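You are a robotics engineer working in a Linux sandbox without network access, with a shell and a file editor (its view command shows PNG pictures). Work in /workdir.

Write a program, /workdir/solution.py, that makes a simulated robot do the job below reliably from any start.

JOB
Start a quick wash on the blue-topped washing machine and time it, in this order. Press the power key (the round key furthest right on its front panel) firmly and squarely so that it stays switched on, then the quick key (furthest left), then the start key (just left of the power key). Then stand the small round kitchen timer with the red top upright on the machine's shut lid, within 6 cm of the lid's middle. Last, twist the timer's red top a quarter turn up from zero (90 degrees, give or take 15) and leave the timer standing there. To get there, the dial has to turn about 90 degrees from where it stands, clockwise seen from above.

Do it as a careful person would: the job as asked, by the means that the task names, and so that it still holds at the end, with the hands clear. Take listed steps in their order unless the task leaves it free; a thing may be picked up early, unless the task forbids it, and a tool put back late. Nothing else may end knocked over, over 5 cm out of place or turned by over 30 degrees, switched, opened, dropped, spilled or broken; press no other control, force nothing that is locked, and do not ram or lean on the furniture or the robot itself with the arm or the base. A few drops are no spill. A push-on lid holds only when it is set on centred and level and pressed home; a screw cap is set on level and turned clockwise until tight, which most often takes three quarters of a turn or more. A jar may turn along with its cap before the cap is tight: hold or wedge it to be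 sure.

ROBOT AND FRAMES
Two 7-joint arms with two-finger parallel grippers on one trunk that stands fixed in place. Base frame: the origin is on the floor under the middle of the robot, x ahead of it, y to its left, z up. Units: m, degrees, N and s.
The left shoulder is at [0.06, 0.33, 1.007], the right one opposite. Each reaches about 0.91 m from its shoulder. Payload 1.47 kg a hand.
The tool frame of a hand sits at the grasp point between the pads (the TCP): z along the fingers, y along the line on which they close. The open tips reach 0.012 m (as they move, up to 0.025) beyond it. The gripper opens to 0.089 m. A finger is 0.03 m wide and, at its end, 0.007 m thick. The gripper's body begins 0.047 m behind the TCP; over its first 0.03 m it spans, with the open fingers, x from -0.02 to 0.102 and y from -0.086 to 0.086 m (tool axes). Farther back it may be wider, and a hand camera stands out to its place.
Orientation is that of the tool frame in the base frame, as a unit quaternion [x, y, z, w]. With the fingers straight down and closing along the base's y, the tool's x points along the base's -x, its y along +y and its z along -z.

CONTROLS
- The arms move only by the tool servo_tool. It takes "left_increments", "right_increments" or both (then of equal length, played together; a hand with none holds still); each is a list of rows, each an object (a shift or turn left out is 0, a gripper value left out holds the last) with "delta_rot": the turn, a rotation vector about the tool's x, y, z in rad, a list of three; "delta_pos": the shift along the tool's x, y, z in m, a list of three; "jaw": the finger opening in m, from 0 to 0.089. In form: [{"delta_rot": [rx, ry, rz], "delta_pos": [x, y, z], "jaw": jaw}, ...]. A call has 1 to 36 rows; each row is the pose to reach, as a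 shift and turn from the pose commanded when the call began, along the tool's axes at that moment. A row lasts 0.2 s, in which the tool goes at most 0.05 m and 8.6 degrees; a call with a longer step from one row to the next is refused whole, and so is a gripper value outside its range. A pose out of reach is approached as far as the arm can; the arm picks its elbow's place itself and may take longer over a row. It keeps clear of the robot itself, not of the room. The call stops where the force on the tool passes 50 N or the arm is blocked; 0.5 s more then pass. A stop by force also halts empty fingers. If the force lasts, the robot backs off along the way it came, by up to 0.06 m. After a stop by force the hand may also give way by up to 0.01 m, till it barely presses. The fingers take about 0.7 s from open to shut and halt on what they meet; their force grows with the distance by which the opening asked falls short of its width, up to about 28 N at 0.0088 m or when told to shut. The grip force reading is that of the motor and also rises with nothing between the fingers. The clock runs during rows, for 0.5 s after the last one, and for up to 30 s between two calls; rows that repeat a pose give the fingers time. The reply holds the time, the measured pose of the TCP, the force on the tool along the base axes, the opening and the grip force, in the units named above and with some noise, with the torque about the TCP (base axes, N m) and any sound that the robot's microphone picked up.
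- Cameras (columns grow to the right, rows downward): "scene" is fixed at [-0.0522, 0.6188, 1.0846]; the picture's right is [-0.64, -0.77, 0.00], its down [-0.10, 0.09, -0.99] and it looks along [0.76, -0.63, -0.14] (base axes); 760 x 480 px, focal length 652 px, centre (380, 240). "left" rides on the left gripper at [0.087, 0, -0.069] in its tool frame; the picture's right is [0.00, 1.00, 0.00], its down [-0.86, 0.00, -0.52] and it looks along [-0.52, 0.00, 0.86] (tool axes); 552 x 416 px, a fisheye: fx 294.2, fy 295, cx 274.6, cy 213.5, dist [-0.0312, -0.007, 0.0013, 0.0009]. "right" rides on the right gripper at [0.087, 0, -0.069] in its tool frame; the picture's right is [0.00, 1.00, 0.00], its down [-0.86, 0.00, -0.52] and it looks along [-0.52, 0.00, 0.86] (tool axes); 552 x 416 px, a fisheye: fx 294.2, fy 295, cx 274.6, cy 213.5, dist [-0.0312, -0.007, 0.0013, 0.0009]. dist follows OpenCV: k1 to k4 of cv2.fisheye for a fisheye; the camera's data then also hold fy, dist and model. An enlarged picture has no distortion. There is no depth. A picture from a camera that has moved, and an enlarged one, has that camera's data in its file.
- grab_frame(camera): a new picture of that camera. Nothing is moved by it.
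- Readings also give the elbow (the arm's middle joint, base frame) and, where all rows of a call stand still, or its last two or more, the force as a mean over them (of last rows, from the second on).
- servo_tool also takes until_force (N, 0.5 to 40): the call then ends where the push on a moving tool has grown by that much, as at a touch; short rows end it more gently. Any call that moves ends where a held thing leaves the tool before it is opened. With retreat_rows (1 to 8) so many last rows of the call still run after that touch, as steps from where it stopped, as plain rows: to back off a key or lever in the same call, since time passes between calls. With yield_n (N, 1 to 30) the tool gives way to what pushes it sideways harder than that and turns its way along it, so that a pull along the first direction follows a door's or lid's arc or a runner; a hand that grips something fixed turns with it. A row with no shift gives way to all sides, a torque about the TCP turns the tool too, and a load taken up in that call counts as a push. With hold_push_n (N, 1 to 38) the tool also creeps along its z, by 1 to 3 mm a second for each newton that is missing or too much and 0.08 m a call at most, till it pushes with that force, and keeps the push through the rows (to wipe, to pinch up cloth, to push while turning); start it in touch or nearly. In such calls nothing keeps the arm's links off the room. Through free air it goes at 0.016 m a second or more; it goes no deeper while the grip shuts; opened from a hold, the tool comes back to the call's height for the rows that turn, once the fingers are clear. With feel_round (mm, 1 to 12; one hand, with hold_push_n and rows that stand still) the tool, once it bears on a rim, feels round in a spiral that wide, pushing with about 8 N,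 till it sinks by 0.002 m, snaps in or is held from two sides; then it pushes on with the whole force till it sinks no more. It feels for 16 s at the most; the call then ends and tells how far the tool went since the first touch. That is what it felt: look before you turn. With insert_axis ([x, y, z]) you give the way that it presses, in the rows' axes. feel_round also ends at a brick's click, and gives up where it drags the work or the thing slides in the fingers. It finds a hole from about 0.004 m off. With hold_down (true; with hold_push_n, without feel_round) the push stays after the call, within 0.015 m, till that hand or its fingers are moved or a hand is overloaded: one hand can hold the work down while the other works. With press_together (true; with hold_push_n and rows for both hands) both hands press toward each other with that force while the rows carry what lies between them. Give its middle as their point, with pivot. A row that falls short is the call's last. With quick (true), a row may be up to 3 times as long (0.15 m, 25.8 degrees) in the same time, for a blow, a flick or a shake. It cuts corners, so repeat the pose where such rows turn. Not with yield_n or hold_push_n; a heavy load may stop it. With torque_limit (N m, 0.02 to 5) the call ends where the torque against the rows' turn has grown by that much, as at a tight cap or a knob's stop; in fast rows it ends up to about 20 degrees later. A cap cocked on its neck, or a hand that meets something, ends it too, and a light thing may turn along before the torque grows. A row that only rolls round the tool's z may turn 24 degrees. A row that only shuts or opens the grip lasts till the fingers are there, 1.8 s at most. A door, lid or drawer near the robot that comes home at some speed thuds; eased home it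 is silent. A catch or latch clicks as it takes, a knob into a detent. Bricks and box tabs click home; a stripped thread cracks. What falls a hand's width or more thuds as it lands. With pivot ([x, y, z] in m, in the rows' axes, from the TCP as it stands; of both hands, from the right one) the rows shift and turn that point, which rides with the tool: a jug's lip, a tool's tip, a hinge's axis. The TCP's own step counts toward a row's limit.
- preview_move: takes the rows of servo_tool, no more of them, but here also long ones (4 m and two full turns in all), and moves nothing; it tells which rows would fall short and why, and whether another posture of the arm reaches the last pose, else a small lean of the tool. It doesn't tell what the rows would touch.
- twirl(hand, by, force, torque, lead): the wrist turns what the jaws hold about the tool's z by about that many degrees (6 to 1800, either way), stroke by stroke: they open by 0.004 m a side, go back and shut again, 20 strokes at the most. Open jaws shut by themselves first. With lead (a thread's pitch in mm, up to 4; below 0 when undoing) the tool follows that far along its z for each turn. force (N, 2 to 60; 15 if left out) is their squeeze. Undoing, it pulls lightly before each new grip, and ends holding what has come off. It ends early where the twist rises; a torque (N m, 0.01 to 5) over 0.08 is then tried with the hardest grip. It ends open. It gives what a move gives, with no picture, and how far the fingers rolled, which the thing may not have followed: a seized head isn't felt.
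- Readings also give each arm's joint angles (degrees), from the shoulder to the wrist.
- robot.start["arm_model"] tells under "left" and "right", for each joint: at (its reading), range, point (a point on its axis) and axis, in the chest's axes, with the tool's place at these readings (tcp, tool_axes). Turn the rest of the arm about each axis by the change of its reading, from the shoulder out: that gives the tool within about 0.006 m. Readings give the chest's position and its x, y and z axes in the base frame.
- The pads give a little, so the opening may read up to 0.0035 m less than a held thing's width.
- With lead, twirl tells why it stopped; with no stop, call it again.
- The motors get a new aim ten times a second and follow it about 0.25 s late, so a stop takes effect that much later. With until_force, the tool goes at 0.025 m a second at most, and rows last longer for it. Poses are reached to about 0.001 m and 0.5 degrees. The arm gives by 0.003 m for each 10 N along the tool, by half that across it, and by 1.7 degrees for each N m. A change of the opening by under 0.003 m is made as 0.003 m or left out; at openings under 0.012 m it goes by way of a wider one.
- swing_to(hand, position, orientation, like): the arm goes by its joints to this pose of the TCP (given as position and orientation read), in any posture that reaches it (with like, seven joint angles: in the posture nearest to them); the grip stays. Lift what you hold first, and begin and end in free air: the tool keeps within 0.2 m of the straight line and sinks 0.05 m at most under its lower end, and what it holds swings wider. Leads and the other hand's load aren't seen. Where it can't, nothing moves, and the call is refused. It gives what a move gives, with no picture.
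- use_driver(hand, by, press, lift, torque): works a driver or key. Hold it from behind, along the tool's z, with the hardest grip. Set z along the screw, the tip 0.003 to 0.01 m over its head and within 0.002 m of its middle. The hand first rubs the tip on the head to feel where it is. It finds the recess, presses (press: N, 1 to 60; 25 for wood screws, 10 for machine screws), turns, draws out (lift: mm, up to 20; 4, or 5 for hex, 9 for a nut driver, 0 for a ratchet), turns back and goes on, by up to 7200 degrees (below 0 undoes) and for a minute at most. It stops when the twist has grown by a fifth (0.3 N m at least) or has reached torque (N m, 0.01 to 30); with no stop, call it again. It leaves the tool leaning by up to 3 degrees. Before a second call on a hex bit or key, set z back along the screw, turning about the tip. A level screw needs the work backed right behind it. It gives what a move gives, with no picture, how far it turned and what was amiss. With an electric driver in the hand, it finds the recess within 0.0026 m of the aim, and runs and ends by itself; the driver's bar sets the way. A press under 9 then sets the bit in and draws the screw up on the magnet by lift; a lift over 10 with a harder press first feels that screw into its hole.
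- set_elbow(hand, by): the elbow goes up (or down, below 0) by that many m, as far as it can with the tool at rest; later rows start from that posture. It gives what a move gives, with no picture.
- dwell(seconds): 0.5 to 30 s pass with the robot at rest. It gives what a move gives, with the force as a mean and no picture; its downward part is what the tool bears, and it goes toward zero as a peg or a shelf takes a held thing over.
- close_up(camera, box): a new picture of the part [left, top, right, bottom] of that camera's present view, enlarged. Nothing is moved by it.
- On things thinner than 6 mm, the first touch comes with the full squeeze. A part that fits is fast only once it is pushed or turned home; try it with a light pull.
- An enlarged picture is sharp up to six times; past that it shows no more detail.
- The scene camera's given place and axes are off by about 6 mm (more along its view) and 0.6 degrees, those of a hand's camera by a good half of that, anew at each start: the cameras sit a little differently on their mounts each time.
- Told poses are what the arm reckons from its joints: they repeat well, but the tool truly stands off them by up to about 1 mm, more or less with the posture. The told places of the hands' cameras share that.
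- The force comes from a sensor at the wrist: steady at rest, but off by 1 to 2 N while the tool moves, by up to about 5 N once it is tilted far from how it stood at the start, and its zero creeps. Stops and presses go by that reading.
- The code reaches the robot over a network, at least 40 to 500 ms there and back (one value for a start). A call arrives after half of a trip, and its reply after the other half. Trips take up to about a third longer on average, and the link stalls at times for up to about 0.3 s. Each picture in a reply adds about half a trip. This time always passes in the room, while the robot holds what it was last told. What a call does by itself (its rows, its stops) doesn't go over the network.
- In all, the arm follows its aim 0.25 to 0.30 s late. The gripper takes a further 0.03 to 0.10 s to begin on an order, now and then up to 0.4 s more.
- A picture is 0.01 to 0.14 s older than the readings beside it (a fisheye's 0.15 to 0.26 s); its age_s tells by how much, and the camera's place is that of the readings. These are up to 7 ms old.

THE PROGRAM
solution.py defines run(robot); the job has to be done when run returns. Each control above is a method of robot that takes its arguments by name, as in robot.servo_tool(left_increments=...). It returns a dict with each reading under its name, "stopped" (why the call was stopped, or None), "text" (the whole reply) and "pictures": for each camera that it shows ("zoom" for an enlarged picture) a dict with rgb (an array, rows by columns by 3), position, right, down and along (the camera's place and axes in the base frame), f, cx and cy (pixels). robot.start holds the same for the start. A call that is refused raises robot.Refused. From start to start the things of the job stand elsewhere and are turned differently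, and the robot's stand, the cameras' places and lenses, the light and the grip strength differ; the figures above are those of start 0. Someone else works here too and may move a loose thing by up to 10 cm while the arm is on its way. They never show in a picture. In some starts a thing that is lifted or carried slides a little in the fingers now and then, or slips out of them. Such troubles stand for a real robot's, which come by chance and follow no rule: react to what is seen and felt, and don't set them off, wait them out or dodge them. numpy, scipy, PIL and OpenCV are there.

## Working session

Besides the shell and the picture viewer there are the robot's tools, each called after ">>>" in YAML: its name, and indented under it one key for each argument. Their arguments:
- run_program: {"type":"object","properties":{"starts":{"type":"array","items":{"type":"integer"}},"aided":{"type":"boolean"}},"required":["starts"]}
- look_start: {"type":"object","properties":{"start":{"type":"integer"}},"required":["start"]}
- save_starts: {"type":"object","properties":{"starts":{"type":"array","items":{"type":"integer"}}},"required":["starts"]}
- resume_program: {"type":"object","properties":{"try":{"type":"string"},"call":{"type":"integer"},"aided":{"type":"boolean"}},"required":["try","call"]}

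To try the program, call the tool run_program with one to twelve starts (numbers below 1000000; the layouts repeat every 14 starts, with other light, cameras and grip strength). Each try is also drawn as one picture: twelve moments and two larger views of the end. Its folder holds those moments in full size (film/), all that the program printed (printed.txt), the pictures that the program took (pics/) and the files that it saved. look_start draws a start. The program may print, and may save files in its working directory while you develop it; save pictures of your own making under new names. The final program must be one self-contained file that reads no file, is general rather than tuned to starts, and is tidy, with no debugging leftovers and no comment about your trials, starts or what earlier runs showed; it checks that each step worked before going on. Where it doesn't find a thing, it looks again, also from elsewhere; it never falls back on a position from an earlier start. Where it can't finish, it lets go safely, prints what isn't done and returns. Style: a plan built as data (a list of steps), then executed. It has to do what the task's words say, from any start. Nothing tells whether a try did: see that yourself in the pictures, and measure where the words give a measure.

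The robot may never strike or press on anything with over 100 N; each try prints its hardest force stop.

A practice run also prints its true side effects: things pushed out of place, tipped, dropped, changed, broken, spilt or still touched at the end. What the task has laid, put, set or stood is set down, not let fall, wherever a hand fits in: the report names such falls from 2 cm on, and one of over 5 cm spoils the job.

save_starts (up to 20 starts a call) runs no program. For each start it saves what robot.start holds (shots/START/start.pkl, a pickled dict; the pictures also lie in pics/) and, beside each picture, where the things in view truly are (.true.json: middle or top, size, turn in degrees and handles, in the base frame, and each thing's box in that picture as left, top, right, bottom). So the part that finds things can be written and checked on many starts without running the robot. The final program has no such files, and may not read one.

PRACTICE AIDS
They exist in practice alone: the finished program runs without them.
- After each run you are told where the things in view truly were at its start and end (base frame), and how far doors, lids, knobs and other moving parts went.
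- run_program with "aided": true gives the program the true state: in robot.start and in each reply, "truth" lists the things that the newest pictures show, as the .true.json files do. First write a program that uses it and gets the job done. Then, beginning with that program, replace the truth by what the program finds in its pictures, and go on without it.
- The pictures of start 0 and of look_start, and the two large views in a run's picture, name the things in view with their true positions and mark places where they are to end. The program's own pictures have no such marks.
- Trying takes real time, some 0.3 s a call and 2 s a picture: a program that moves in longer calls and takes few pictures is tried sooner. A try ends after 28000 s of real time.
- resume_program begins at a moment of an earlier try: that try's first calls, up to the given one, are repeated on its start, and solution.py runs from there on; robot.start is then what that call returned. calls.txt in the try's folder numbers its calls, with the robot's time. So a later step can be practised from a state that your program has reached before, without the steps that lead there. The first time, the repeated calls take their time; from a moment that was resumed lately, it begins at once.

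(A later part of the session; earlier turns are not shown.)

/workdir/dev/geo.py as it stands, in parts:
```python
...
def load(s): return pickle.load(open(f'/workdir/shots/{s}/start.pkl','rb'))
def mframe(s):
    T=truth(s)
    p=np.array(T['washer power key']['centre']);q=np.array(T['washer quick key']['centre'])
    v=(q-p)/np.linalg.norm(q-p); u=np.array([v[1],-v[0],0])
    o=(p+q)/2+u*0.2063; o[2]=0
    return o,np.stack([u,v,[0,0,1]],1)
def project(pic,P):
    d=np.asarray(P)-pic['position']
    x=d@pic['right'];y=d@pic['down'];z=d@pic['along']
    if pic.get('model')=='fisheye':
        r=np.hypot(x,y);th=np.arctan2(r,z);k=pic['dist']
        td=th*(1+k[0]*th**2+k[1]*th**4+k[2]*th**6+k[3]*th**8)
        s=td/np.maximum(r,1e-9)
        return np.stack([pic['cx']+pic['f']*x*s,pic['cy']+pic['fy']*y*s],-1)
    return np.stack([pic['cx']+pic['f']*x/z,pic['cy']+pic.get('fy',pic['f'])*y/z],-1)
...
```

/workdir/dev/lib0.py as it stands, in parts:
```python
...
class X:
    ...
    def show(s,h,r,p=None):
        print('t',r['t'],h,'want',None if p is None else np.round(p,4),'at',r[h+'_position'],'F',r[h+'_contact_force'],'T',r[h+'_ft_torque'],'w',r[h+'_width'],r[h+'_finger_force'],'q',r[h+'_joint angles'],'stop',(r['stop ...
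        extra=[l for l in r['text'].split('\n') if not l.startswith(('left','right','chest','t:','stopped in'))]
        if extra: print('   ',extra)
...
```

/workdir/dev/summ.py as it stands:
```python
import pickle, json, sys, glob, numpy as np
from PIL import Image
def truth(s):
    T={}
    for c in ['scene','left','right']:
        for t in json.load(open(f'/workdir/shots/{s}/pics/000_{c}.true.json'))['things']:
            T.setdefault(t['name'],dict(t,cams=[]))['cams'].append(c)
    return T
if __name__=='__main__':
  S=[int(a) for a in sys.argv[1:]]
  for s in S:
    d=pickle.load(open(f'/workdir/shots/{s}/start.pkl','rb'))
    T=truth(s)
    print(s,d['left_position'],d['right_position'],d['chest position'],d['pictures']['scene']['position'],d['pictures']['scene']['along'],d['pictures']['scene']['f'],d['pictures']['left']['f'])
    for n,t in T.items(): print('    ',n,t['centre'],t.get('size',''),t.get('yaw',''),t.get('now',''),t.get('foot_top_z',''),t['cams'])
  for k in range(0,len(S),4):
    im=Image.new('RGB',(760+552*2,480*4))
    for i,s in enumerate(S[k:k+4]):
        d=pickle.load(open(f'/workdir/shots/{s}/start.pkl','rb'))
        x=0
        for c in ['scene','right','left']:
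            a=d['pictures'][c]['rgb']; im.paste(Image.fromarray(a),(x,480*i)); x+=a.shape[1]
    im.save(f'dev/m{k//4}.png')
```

View /workdir/dev/a.png

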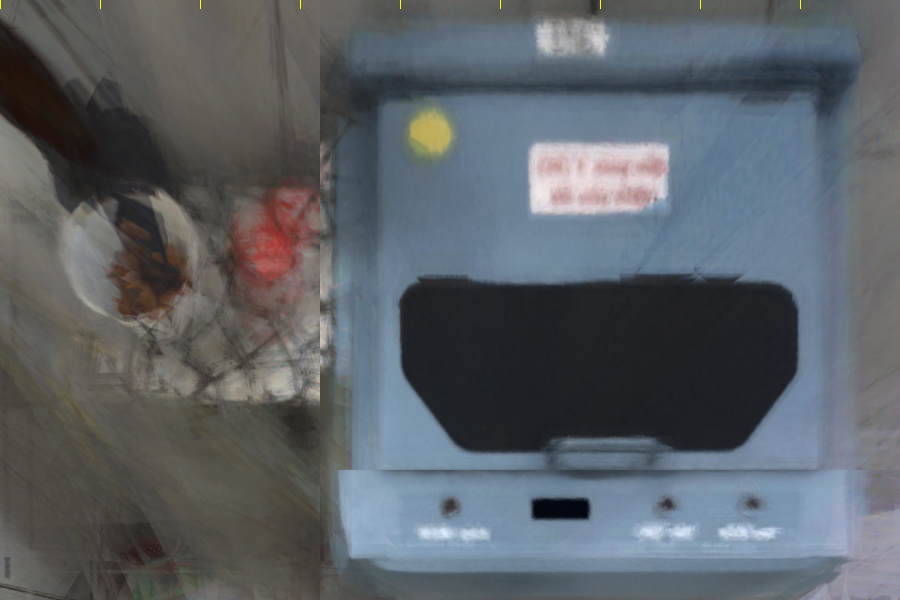

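```bash
cd /workdir; cat > dev/p1.py <<'E'
"""Start a quick wash, stand the kitchen timer on the washer's lid and wind it a quarter turn.

Lengths are in metres and angles in degrees. Places on the washer are given in its own
frame (u, v, z): u from its middle toward the back, v to the left, z up from the floor.
"""
from collections import namedtuple
from itertools import product

import cv2
import numpy as np
from scipy.optimize import least_squares
from scipy.spatial.transform import Rotation

# The washer's shape.
PANEL_Z, KEY_Z, LID_Z = 0.863, 0.867, 0.880
TOP_HALF, LID_HALF = 0.265, 0.22
KEYS = {"power": (-0.206, -0.150), "start": (-0.206, -0.065), "quick": (-0.206, 0.150)}
KEY_RADIUS = 0.011
DISPLAY = [(-0.2195, 0.011), (-0.1970, 0.011), (-0.1970, 0.069), (-0.2195, 0.069)]
WINDOW = [(-0.151, -0.138), (-0.072, -0.199), (0.003, -0.199), (0.017, -0.185),
          (0.017, 0.185), (0.003, 0.199), (-0.072, 0.199), (-0.151, 0.138)]
LABEL = [(0.086, -0.070), (0.158, -0.070), (0.158, 0.070), (0.086, 0.070)]
DOT, DOT_RADIUS = (0.167, 0.170), 0.024
LID_MIDDLE = (0.005, 0.0)

# The timer's shape, with heights over its foot.
TIMER_RADIUS, TIMER_HEIGHT = 0.031, 0.062
RED_PROFILE = [(0.0310, 0.0490), (0.0292, 0.0560), (0.0200, 0.0620)]  # (radius, height)
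POINTER_BAND, NUMERAL_BAND = (0.0245, 0.0305), (0.0425, 0.0475)
NUMERAL_PITCH = 60.0
RUN_BACK = 0.1  # degrees a second, once wound

# The hand's shape: (y, z) along the outside of an open finger, and the corners of its body.
FINGER_OUTLINE = [(0.049, 0.015), (0.049, -0.004), (0.056, -0.007), (0.057, -0.016),
                  (0.058, -0.025), (0.063, -0.032), (0.071, -0.039), (0.080, -0.046)]
HAND_POINTS = np.array(
    [(x, side * y, z) for x in (-0.015, 0, 0.015) for side in (-1, 1) for y, z in FINGER_OUTLINE]
    + list(product((-0.02, 0.04, 0.102), (-0.086, -0.043, 0, 0.043, 0.086), (-0.047, -0.077))))
CAMERA_AT = np.array([0.087, 0.0, -0.069])
SHUT_TIP = 0.024
SHUT, WIDE = 0.0, 0.085

# How the job is done.
KEY_FORCES = (12, 22, 34)
CARRY_GRIP, DIAL_GRIP = 0.042, 0.0635  # heights of the TCP over the timer's foot
CARRY_CLEARANCE = 0.016
STAND_OFF = 0.08
PLACE_TOLERANCE = 0.025
HOLD_DOWN = 23
DIAL_TARGET, DIAL_TOLERANCE = 93.0, 6.0
TRAVEL_Z = 1.01

UP = np.array([0.0, 0.0, 1.0])


class Failure(Exception):
    """A step could not be done."""


# ---------------------------------------------------------------- geometry

def wrap(angle, period=360.0):
    return (angle + period / 2) % period - period / 2


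def direction(angle):
    """Level unit vectors at these bearings."""
    a = np.radians(angle)
    return np.stack([np.cos(a), np.sin(a), np.zeros_like(a)], -1)


def bearing(vector):
    return float(np.degrees(np.arctan2(vector[1], vector[0])))


def level_distance(a, b):
    return float(np.hypot(a[0] - b[0], a[1] - b[1]))


class Washer(namedtuple("Washer", "x y yaw")):
    """The washer's frame."""

    def world(self, u, v, z):
        u, v, z = (np.asarray(a, float)[..., None] for a in (u, v, z))
        return [self.x, self.y, 0] + u * direction(self.yaw) + v * direction(self.yaw + 90) + z * UP

    def local(self, points):
        offset = np.asarray(points) - [self.x, self.y, 0]
        return offset @ direction(self.yaw), offset @ direction(self.yaw + 90)


class Pose(namedtuple("Pose", "position heading lean")):
    """A hand pose: the fingers point down, leaning toward `heading`, the camera on that side."""

    @property
    def rotation(self):
        return Rotation.from_euler("ZY", [self.heading + 180, 180 + self.lean], degrees=True)

    def moved(self, shift):
        return self._replace(position=self.position + shift)

    def backed(self, distance):
        return self.moved(self.rotation.apply([0, 0, -distance]))

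    def blend(self, other, share):
        return Pose(*(a + (b - a) * share for a, b in zip(self, other)))


# ---------------------------------------------------------------- cameras

def lens_factor(picture, theta):
    return 1 + sum(k * theta ** (2 * i + 2) for i, k in enumerate(picture["dist"]))


def project(picture, points):
    """The pixels at which points of the base frame appear."""
    offset = np.asarray(points) - picture["position"]
    x, y, z = (offset @ picture[axis] for axis in ("right", "down", "along"))
    if picture.get("model") == "fisheye":
        radius = np.maximum(np.hypot(x, y), 1e-9)
        theta = np.minimum(np.arctan2(radius, z), 1.5)
        scale = theta * lens_factor(picture, theta) / radius
    else:
        scale = 1 / np.maximum(z, 1e-4)
    return np.stack([picture["cx"] + picture["f"] * x * scale,
                     picture["cy"] + picture.get("fy", picture["f"]) * y * scale], -1)


def sight_line(picture, pixel):
    """The unit direction in which a pixel looks."""
    x = (pixel[0] - picture["cx"]) / picture["f"]
    y = (pixel[1] - picture["cy"]) / picture.get("fy", picture["f"])
    z = 1.0
    if picture.get("model") == "fisheye":
        theta = radius = max(np.hypot(x, y), 1e-9)
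        for _ in range(8):
            theta = radius / lens_factor(picture, theta)
        z = radius / np.tan(theta)
    line = x * picture["right"] + y * picture["down"] + z * picture["along"]
    return line / np.linalg.norm(line)


def sample(picture, image, points):
    """Values of a per-pixel image at a 2-D array of points; NaN outside the picture."""
    pixels = np.clip(project(picture, points), -9, 9999).astype(np.float32)
    return cv2.remap(image, pixels[..., 0], pixels[..., 1], cv2.INTER_LINEAR,
                     borderValue=(np.nan,) * 4)


def colours(picture, blur=0.7):
    return cv2.GaussianBlur(picture["rgb"].astype(np.float32), (0, 0), blur)


def brightness(picture, blur=0.7):
    return np.log(colours(picture, blur).mean(2) + 8)


def redness(picture):
    r, g, b = cv2.split(colours(picture))
    return (r - np.maximum(g, b) - np.abs(g - b)) / (r + 20)


# ---------------------------------------------------------------- seeing the washer

def polygon_edge(corners, z, sign):
    """Rows (u, v, z, normal u, normal v) along a convex outline; normals point to the bright side."""
    corners = np.array(corners)
    rows = []
    for a, b in zip(corners, np.roll(corners, -1, 0)):
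        length = np.linalg.norm(b - a)
        normal = np.array([b[1] - a[1], a[0] - b[0]]) / length
        normal *= sign * np.sign(normal @ (a - corners.mean(0)))
        count = max(2, int(length / 0.012))
        rows += [(*(a + (b - a) * (i + 0.5) / count), z, *normal) for i in range(count)]
    return np.array(rows)


def circle_edge(centre, radius, z, sign, count=12):
    out = direction(np.arange(count) * 360 / count)[:, :2]
    return np.column_stack([centre + radius * out, np.full(count, z), sign * out])


WASHER_EDGES = np.vstack(
    [polygon_edge(WINDOW, LID_Z, 1), polygon_edge(LABEL, LID_Z, -1),
     polygon_edge(DISPLAY, PANEL_Z, 1), circle_edge(DOT, DOT_RADIUS, LID_Z, -1)]
    + [circle_edge(key, KEY_RADIUS, KEY_Z - 0.002, 1) for key in KEYS.values()])


def edge_scores(views, washers, edges, gap):
    """How well the edges show, from -1 to 1, for each of these washer frames."""
    u, v, z, du, dv = edges.T
    total, count = np.zeros(len(washers)), np.zeros(len(washers))
    for width in (gap, gap / 2.5):
        sides = [np.array([w.world(u + s * du, v + s * dv, z) for w in washers])
                 for s in (width, -width)]
        for picture, image in views:
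            step = sample(picture, image, sides[0]) - sample(picture, image, sides[1])
            total += np.nansum(np.tanh(step / 0.4), 1)
            count += np.isfinite(step).sum(1)
    return total / np.maximum(count, len(edges))


def fit_washer(pictures, washer, steps, edges=WASHER_EDGES, turns=(-1, 0, 1)):
    """Move a washer frame until its edges lie on those in the pictures: (frame, score)."""
    views = [(picture, brightness(picture)) for picture in pictures]
    for step in steps:
        for _ in range(4):
            trials = [Washer(washer.x + i * step, washer.y + j * step, washer.yaw + k * step * 250)
                      for i, j, k in product((0, -1, 1), (0, -1, 1), sorted(turns, key=abs))]
            scores = edge_scores(views, trials, edges, max(2 * step, 0.003))
            washer = trials[scores.argmax()]
            if scores.argmax() == 0:
                break
    return washer, float(edge_scores(views, [washer], edges, 0.006)[0])


def washer_templates(yaw, cell):
    """The washer from above as zero-mean patterns of blueness and of brightness."""
    span = np.arange(-40, 41) * cell
    u, v = Washer(0, 0, yaw).local(np.stack(np.meshgrid(span, span, [0], indexing="ij"), -1)[:, :, 0])

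    def inside(corners):
        edge = polygon_edge(corners, 0, 1)
        return ((u[..., None] - edge[:, 0]) * edge[:, 3]
                + (v[..., None] - edge[:, 1]) * edge[:, 4] <= 0).all(-1)

    size = np.maximum(abs(u), abs(v))
    top, window, label = size < TOP_HALF, inside(WINDOW), inside(LABEL)
    blue = top & ~window & ~label
    plain = (size < TOP_HALF + 0.05) & ~blue
    light = top & ~window
    return [(a / a.sum() - b / b.sum()).astype(np.float32) for a, b in ((blue, plain), (light, window))]


def search_washer(pictures, cell=0.01):
    """Search the space round the robot for the washer's blue top: (frame, score)."""
    xs, ys = np.arange(-0.5, 1.6, cell), np.arange(-1.5, 1.5, cell)
    plane = np.stack(np.meshgrid(xs, ys, [LID_Z], indexing="ij"), -1)[:, :, 0]
    maps = np.zeros((2, len(xs), len(ys)), np.float32)
    for picture in pictures:
        r, g, b = cv2.split(colours(picture, 1.5))
        blue = (2 * g + b - 3 * r) / (r + g + b + 60)
        for total, image, scale in zip(maps, (blue, brightness(picture, 1.5)), (0.12, 0.8)):
            total += np.nan_to_num(sample(picture, np.tanh((image - np.median(image)) / scale), plane))
    peaks = []
    for yaw in range(-180, 180, 6):
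        templates = washer_templates(yaw, cell)
        match = sum(cv2.matchTemplate(m, t, cv2.TM_CCORR) for m, t in zip(maps, templates))
        i, j = np.unravel_index(match.argmax(), match.shape)
        half = len(templates[0]) // 2
        peaks.append((match[i, j], Washer(xs[i + half], ys[j + half], yaw)))
    fits = [fit_washer(pictures, washer, (0.012, 0.006, 0.003, 0.0015))
            for _, washer in sorted(peaks, reverse=True)[:4]]
    return max(fits, key=lambda fit: fit[1])


def locate_key(picture, washer, name):
    """The top of a key, refined on its own outline where that shows well."""
    edges = circle_edge(KEYS[name], KEY_RADIUS, KEY_Z - 0.002, 1, count=32)
    fitted, score = fit_washer([picture], washer, (0.001, 0.0005), edges, turns=(0,))
    return (fitted if score > 0.35 else washer).world(*KEYS[name], KEY_Z)


def display_glow(picture, washer):
    """How brightly the display's text glows, 0 to 1, on a half-millimetre grid over it."""
    (near, right), _, (far, left), _ = DISPLAY
    u, v = np.meshgrid(np.arange(far + 0.008, near - 0.008, -0.0005),
                       np.arange(left + 0.008, right - 0.008, -0.0005), indexing="ij")
    green = np.nan_to_num(sample(picture, colours(picture)[..., 1].copy(), washer.world(u, v, PANEL_Z)))
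    dark = (green < 0.45 * np.percentile(green, 70)).astype(np.uint8)
    shape = (int((far - near) / 0.0005), int((left - right) / 0.0005))
    frame = np.ones(shape, np.float32)
    frame[4:-4, 4:-4] = 0.2
    match = cv2.matchTemplate(dark.astype(np.float32), frame / frame.sum(), cv2.TM_CCORR)
    if match.max() < 0.4:
        return None
    i, j = np.unravel_index(match.argmax(), match.shape)
    return green[i + 3:i + shape[0] - 3, j + 3:j + shape[1] - 3] / 255


def is_lit(glow):
    return (glow > np.percentile(glow, 10) + 0.25).mean() > 0.05


def likeness(glow, other):
    """Correlation of two display readings: about 1 where they show the same text."""
    padded = cv2.copyMakeBorder(glow, 4, 4, 4, 4, cv2.BORDER_REPLICATE)
    padded, other = (cv2.resize(cv2.GaussianBlur(a, (0, 0), 1), None, fx=2, fy=2) for a in (padded, other))
    return float(cv2.matchTemplate(padded, other, cv2.TM_CCOEFF_NORMED).max())


# ---------------------------------------------------------------- seeing the timer

RED_POINTS = np.vstack([radius * direction(np.arange(0, 360, 6.0)) + height * UP
                        for radius, height in RED_PROFILE])
RED_MIDDLE = 0.054
CALIPERS = direction(np.arange(0, 360, 10.0))[:, :2].T

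Sighting = namedtuple("Sighting", "foot misfit picture extent")


def red_outlines(picture):
    """Each red patch of a picture as (its middle, its extent in the CALIPERS directions)."""
    red = redness(picture)
    mask = cv2.morphologyEx((red > 0.27).astype(np.uint8), cv2.MORPH_OPEN, np.ones((3, 3)))
    for contour in cv2.findContours(mask, cv2.RETR_EXTERNAL, cv2.CHAIN_APPROX_NONE)[0]:
        area = cv2.contourArea(contour)
        if area < 25 or area < 0.75 * cv2.contourArea(cv2.convexHull(contour)):
            continue
        left, top, width, height = cv2.boundingRect(contour)
        if np.percentile(red[top:top + height, left:left + width], 80) > 0.42:
            yield (left + (width - 1) / 2, top + (height - 1) / 2), (contour[:, 0] @ CALIPERS).max(0) + 0.3


def outline_error(foot, picture, extent):
    """By how much (m) a red patch is larger than the top of a timer standing at `foot`."""
    expected = (project(picture, foot + RED_POINTS) @ CALIPERS).max(0)
    return (extent - expected) * np.linalg.norm(foot + RED_MIDDLE * UP - picture["position"]) / picture["f"]


def fit_timer(foot, views, foot_z=None):
    """The timer's foot from (picture, extent) views, at a known height or a free one: (foot, misfit)."""
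    def place(p):
        return p if foot_z is None else np.append(p, foot_z)

    def errors(p):
        return np.concatenate([outline_error(place(p), *view) for view in views])

    guess = foot if foot_z is None else foot[:2]
    guess = least_squares(errors, guess, loss="soft_l1", f_scale=0.001, x_scale=0.01).x
    fit = least_squares(errors, guess, loss="cauchy", f_scale=0.0006, x_scale=0.01)
    return place(fit.x), float(np.percentile(abs(fit.fun), 75))


def timer_sightings(picture, washer):
    """Red patches that look like the timer's top on or beside the washer, the best first."""
    found = []
    for middle, extent in red_outlines(picture):
        line = sight_line(picture, middle)
        if line[2] > -0.05:
            continue
        for foot_z in (LID_Z, None):
            height = (foot_z or PANEL_Z) + RED_MIDDLE
            foot = picture["position"] + line * (height - picture["position"][2]) / line[2] - RED_MIDDLE * UP
            size = np.abs(washer.local(foot)).max()
            if size > (LID_HALF + 0.03 if foot_z else 0.75):
                continue
            foot, misfit = fit_timer(foot, [(picture, extent)], foot_z)
            size = np.abs(washer.local(foot)).max()
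            if foot_z and size > LID_HALF + 0.005 or not foot_z and size < LID_HALF:
                continue
            reach = np.linalg.norm(foot - picture["position"])
            if abs(foot[2] - PANEL_Z) < 0.03 + 0.07 * reach and misfit < 0.001 + 0.004 * reach:
                found.append(Sighting(foot, misfit, picture, extent))
                break
    return sorted(found, key=lambda sighting: sighting.misfit)


def find_rims(picture, foot, cell=0.002):
    """Round rims (bowls, dishes) beside the timer, as (centre, radius), taken as level with its top."""
    span = np.arange(-130, 131) * cell
    plane = foot + np.stack(np.meshgrid(span, span, [TIMER_HEIGHT], indexing="ij"), -1)[:, :, 0]
    image = sample(picture, brightness(picture), plane)
    slope = np.nan_to_num(cv2.Sobel(image, cv2.CV_32F, 0, 1) + 1j * cv2.Sobel(image, cv2.CV_32F, 1, 0))
    field = slope ** 2 / (abs(slope) ** 2 + 0.25 ** 2)
    cells = np.arange(-50, 51) * cell
    offset = cells[:, None] + 1j * cells
    best, radii = np.zeros(image.shape), np.zeros(image.shape)
    for radius in np.arange(0.05, 0.092, 0.003):
        ring = abs(abs(offset) - radius) < 0.002
        kernel = np.exp(2j * np.angle(offset)) * ring / ring.sum()
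        score = sum(cv2.filter2D(part(field).astype(np.float32), -1, part(kernel).astype(np.float32),
                                 borderType=cv2.BORDER_CONSTANT) for part in (np.real, np.imag))
        radii[score > best] = radius
        best = np.maximum(best, score)
    best[np.linalg.norm((plane - foot)[..., :2], axis=-1) < radii + TIMER_RADIUS - 0.015] = 0
    peaks = (best > 0.3) & (best == cv2.dilate(best, np.ones((41, 41))))
    return list(zip(plane[peaks], radii[peaks]))


def unroll(sighting, image, band):
    """An image's values round the timer's wall, a column for each degree; NaN where it is turned away."""
    out = direction(np.arange(360.0))
    wall = sighting.foot + TIMER_RADIUS * out + np.linspace(*band, 12)[:, None, None] * UP
    values = sample(sighting.picture, image, wall)
    to_camera = sighting.picture["position"] - wall[0]
    values[:, (to_camera * out).sum(1) < 0.16 * np.linalg.norm(to_camera, axis=1)] = np.nan
    return values


def pointer_bearing(sighting):
    """The bearing of the red pointer on the timer's body, or None if it doesn't show."""
    red = np.median(unroll(sighting, redness(sighting.picture), POINTER_BAND), 0)
    stripe = (np.roll(red, 1) + red + np.roll(red, -1)) / 3 - np.maximum(np.roll(red, 6), np.roll(red, -6))
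    stripe = np.nan_to_num(stripe)
    return float(stripe.argmax()) if stripe.max() > 0.15 else None


def numeral_bearing(sighting):
    """The bearing of the dial's numerals, modulo their pitch, or None if they don't show."""
    wall = unroll(sighting, brightness(sighting.picture), NUMERAL_BAND)
    seen = np.isfinite(wall).all(0)
    wall = np.tile(np.where(seen, wall, 0).astype(np.float32), 3)
    ink = cv2.morphologyEx(wall, cv2.MORPH_BLACKHAT, np.ones((1, 9)))[:, 360:720].mean(0)
    ink = np.clip(ink - np.median(ink[seen]), 0, 0.3) * seen if seen.any() else ink * 0
    wave = (ink * np.exp(2j * np.pi * np.arange(360) / NUMERAL_PITCH)).sum()
    if abs(wave) < max(0.5, 0.5 * ink.sum()):
        return None
    return float(np.angle(wave) / (2 * np.pi) * NUMERAL_PITCH)

E
cat > dev/t1.py <<'E'
import sys,time; sys.path.insert(0,'/workdir/dev')
import geo, numpy as np, p1 as S
for s in map(int,sys.argv[1:]):
    d=geo.load(s); o,R=geo.mframe(s); T=geo.truth(s); P=d['pictures']; t0=time.time()
    w,sc=S.search_washer(list(P.values()))
    out=f"{s} err {np.round([w.x-o[0],w.y-o[1]],4)} {w.yaw-S.bearing(R[:,0]):.2f} sc {sc:.2f} {time.time()-t0:.1f}s"
    t=np.array(T['kitchen timer']['centre'])-[0,0,.017]
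    for c,p in P.items(): out+=f" |{c[0]} "+' '.join(f"{np.round((x.foot-t)*1000).astype(int)}/{x.misfit*1000:.1f}" for x in S.timer_sightings(p,w))
    print(out)
E
python3 dev/t1.py 0 1 2 3 4 5 6 7 8 9 10 11 12 13
```

```text
0 err [ 0.0044 -0.0078] -0.33 sc 0.46 0.7s |s [17 -8  0]/0.5 |r [  4 -14  -1]/0.9 |l [-15  -4  10]/0.6
1 err [-0.     -0.0022] -0.32 sc 0.61 0.7s |s [0 1 7]/0.7 |r  |l 
2 err [-0.0015 -0.0037] 0.06 sc 0.38 0.7s |s [ 28   6 -12]/0.7 |r [-7 -7  8]/0.4 |l 
3 err [0.0019 0.0037] 0.79 sc 0.38 0.7s |s [ 55 -69 -30]/0.8 |r [ 59  68 -30]/1.2 |l [0 5 0]/0.6
4 err [-0.0035 -0.0037] -0.32 sc 0.43 0.7s |s [-8 25  8]/0.9 |r [11  3 -9]/3.3 |l 
5 err [ 0.0039 -0.0008] 0.42 sc 0.38 0.7s |s [ -3 -20  32]/0.7 |r [-4 -9 14]/0.4 |l [-8 -2  9]/0.7
6 err [0.0014 0.0007] 0.42 sc 0.50 0.7s |s [12  6  3]/0.7 |r [-1  3  2]/0.7 |l [-12  -2  10]/1.0
7 err [-0.0026 -0.0003] 0.04 sc 0.47 0.7s |s [-12 -18  -4]/0.7 |r [-8 -6  4]/0.5 |l [-5 -1  1]/0.7
8 err [0.004  0.0013] 0.43 sc 0.63 0.7s |s [ 11 -16  -8]/0.4 |r  |l 
9 err [-0.0041 -0.0018] -0.33 sc 0.41 0.6s |s [ 29  45 -36]/0.6 |r [-13  -6   0]/0.6 |l [-2 -1  2]/0.5
10 err [-0.0011  0.0022] 0.04 sc 0.41 0.6s |s [-10  25 -12]/0.4 |r [ 59  56 -38]/3.0 |l [-3  3 -1]/0.3
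11 err [-0.0011  0.0012] 0.04 sc 0.42 0.7s |s  |r [-7 -5  7]/0.6 |l [ 2 -1 -9]/0.6
12 err [-0.0026 -0.0003] -0.33 sc 0.51 0.6s |s [ 49  38 -20]/0.6 |r [ 55  49 -33]/2.2 |l [-9 -6  0]/0.4
13 err [0.0029 0.0082] 0.04 sc 0.53 0.7s |s [11 25 -1]/0.5 |r [-7 -3  2]/0.7 |l [-7  6  7]/0.5
```

```bash
cd /workdir; cat > dev/t2.py <<'E'
import sys,pickle; sys.path.insert(0,'/workdir/dev')
import numpy as np, p1 as S, cv2
w=S.Washer(.727,-.075,7.46); t=np.array([.725,.269,.853])
L=lambda f: pickle.load(open('/workdir/runs/'+f+'.pkl','rb'))
pans=[]
for n in ['003_start0/t_a','003_start0/t_a_full','003_start0/t_b','003_start0/t_c','003_start0/t_c_full','003_start0/t_d','003_start0/t_d_full','003_start0/t_s','004_start0/p_a_full','004_start0/p_b_full','004_start0/p_c_full','002_start0/e_t0']:
    p=L(n); ss=S.timer_sightings(p,w)
    if not ss: print(n,'none',len(list(S.red_outlines(p)))); continue
    x=ss[0]; f,m=S.fit_timer(t,[(p,x.extent)],.853); y=x._replace(foot=f)
    print(n[11:],len(ss),np.round((x.foot-t)*1000,1),round(x.misfit*1000,2),'fixed z',np.round((f-t)*1000,1)[:2],round(m*1000,2),'ptr',S.pointer_bearing(y),'num',S.numeral_bearing(y),[(np.round(c,3),round(r,3)) for c,r in S.find_rims(p,x.foot)] if 'full' in n or 'e_t0' in n else '')
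    if n[-1] in 'absd':
        out=S.direction(np.arange(0,360,.25)); wall=f+.031*out+np.arange(.056,.016,-.0002)[:,None,None]*S.UP
        pans.append(np.nan_to_num(S.sample(p,S.colours(p),wall)))
cv2.imwrite('dev/a.png',np.vstack(pans)[:,:1100,::-1])
G=[S.display_glow(L('003_start0/d_'+n),w) for n in ['power','quick','start']]
G.append(S.display_glow(L('002_start0/e_key5'),w)); G.append(S.display_glow(L('002_start0/e_key0'),w))
print([None if g is None else S.is_lit(g) for g in G],S.likeness(G[0],G[1]),S.likeness(G[1],G[2]),S.likeness(G[0],G[3]))
for n in S.KEYS: print(n,S.locate_key(L('002_start0/e_key5'),w,n)-w.world(*S.KEYS[n],S.KEY_Z))
E
python3 dev/t2.py
```

```text
t_a 1 [ 3.7 -0.1 -3. ] 0.33 fixed z [-0.5 -0.4] 1.02 ptr None num -24.950398401413842 
t_a_full 1 [ 2.5 -0.6 -2.5] 0.38 fixed z [-1.1 -0.8] 0.69 ptr None num -25.966347253981972 [(array([0.569, 0.268, 0.912]), np.float64(0.053)), (array([0.617, 0.466, 0.912]), np.float64(0.053)), (array([0.627, 0.096, 0.912]), np.float64(0.053)), (array([0.723, 0.4  , 0.912]), np.float64(0.068)), (array([0.757, 0.06 , 0.912]), np.float64(0.074))]
t_b 1 [ 4.2  0.1 -1.9] 0.38 fixed z [ 0.2 -0.3] 1.11 ptr None num -24.60795591204769 
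t_c 1 [ 0.3  0.9 -1.3] 0.14 fixed z [0.1 0.8] 0.29 ptr None num None 
t_c_full 1 [ 0.5  1.1 -0.8] 0.35 fixed z [0.5 1.1] 0.4 ptr None num None [(array([0.616, 0.21 , 0.914]), np.float64(0.056)), (array([0.624, 0.318, 0.914]), np.float64(0.056)), (array([0.66 , 0.06 , 0.914]), np.float64(0.071)), (array([0.662, 0.106, 0.914]), np.float64(0.065)), (array([0.718, 0.4  , 0.914]), np.float64(0.065)), (array([0.79 , 0.318, 0.914]), np.float64(0.05)), (array([0.796, 0.124, 0.914]), np.float64(0.074)), (array([0.804, 0.442, 0.914]), np.float64(0.053))]
t_d 1 [ 2.1  0.6 -2.7] 0.15 fixed z [0.5 0.6] 0.76 ptr None num -24.591433638464796 
t_d_full 1 [ 2.5  1.9 -0.3] 0.31 fixed z [2.3 1.9] 0.29 ptr None num -22.306488468168823 [(array([0.618, 0.107, 0.915]), np.float64(0.059)), (array([0.636, 0.233, 0.915]), np.float64(0.05)), (array([0.72 , 0.399, 0.915]), np.float64(0.068)), (array([0.786, 0.145, 0.915]), np.float64(0.083)), (array([0.81 , 0.485, 0.915]), np.float64(0.056))]
t_s 1 [ 444.6 -181.7  -98.8] 5.55 fixed z [10.8 -5.2] 17.91 ptr 94.0 num -22.899081821964806 
p_a_full 1 [ 1.6  1.1 -0.6] 0.32 fixed z [1.6 1.1] 0.33 ptr None num None [(array([0.655, 0.266, 0.914]), np.float64(0.05)), (array([0.679, 0.094, 0.914]), np.float64(0.056)), (array([0.725, 0.398, 0.914]), np.float64(0.062)), (array([0.777, 0.366, 0.914]), np.float64(0.065)), (array([0.795, 0.318, 0.914]), np.float64(0.05)), (array([0.819, 0.442, 0.914]), np.float64(0.05))]
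p_b_full 1 [ 0.8  1.3 -4. ] 0.4 fixed z [0.7 1.1] 1.85 ptr None num None [(array([0.792, 0.312, 0.911]), np.float64(0.05))]
p_c_full 1 [ 3.2  1.1 20.8] 0.79 fixed z [-6.1 -2.9] 10.68 ptr None num None [(array([0.726, 0.37 , 0.936]), np.float64(0.053)), (array([0.808, 0.288, 0.936]), np.float64(0.059))]
e_t0 1 [ 1.5 -0.9 -1.7] 0.6 fixed z [-0.1 -0.9] 0.5 ptr None num -23.930231922186998 [(array([0.613, 0.282, 0.913]), np.float64(0.077)), (array([0.641, 0.09 , 0.913]), np.float64(0.056)), (array([0.719, 0.398, 0.913]), np.float64(0.068)), (array([0.793, 0.172, 0.913]), np.float64(0.062)), (array([0.809, 0.026, 0.913]), np.float64(0.05))]
[np.True_, np.True_, np.True_, np.True_, np.False_] 0.9378026127815247 0.9461472034454346 0.9536727666854858
power [ 0.0055 -0.0005  0.    ]
start [ 0.0055 -0.003   0.    ]
quick [ 0.005 -0.006  0.   ][ WARN:0@1.520] global loadsave.cpp:1063 imwrite_ Unsupported depth image for selected encoder is fallbacked to CV_8U.
```

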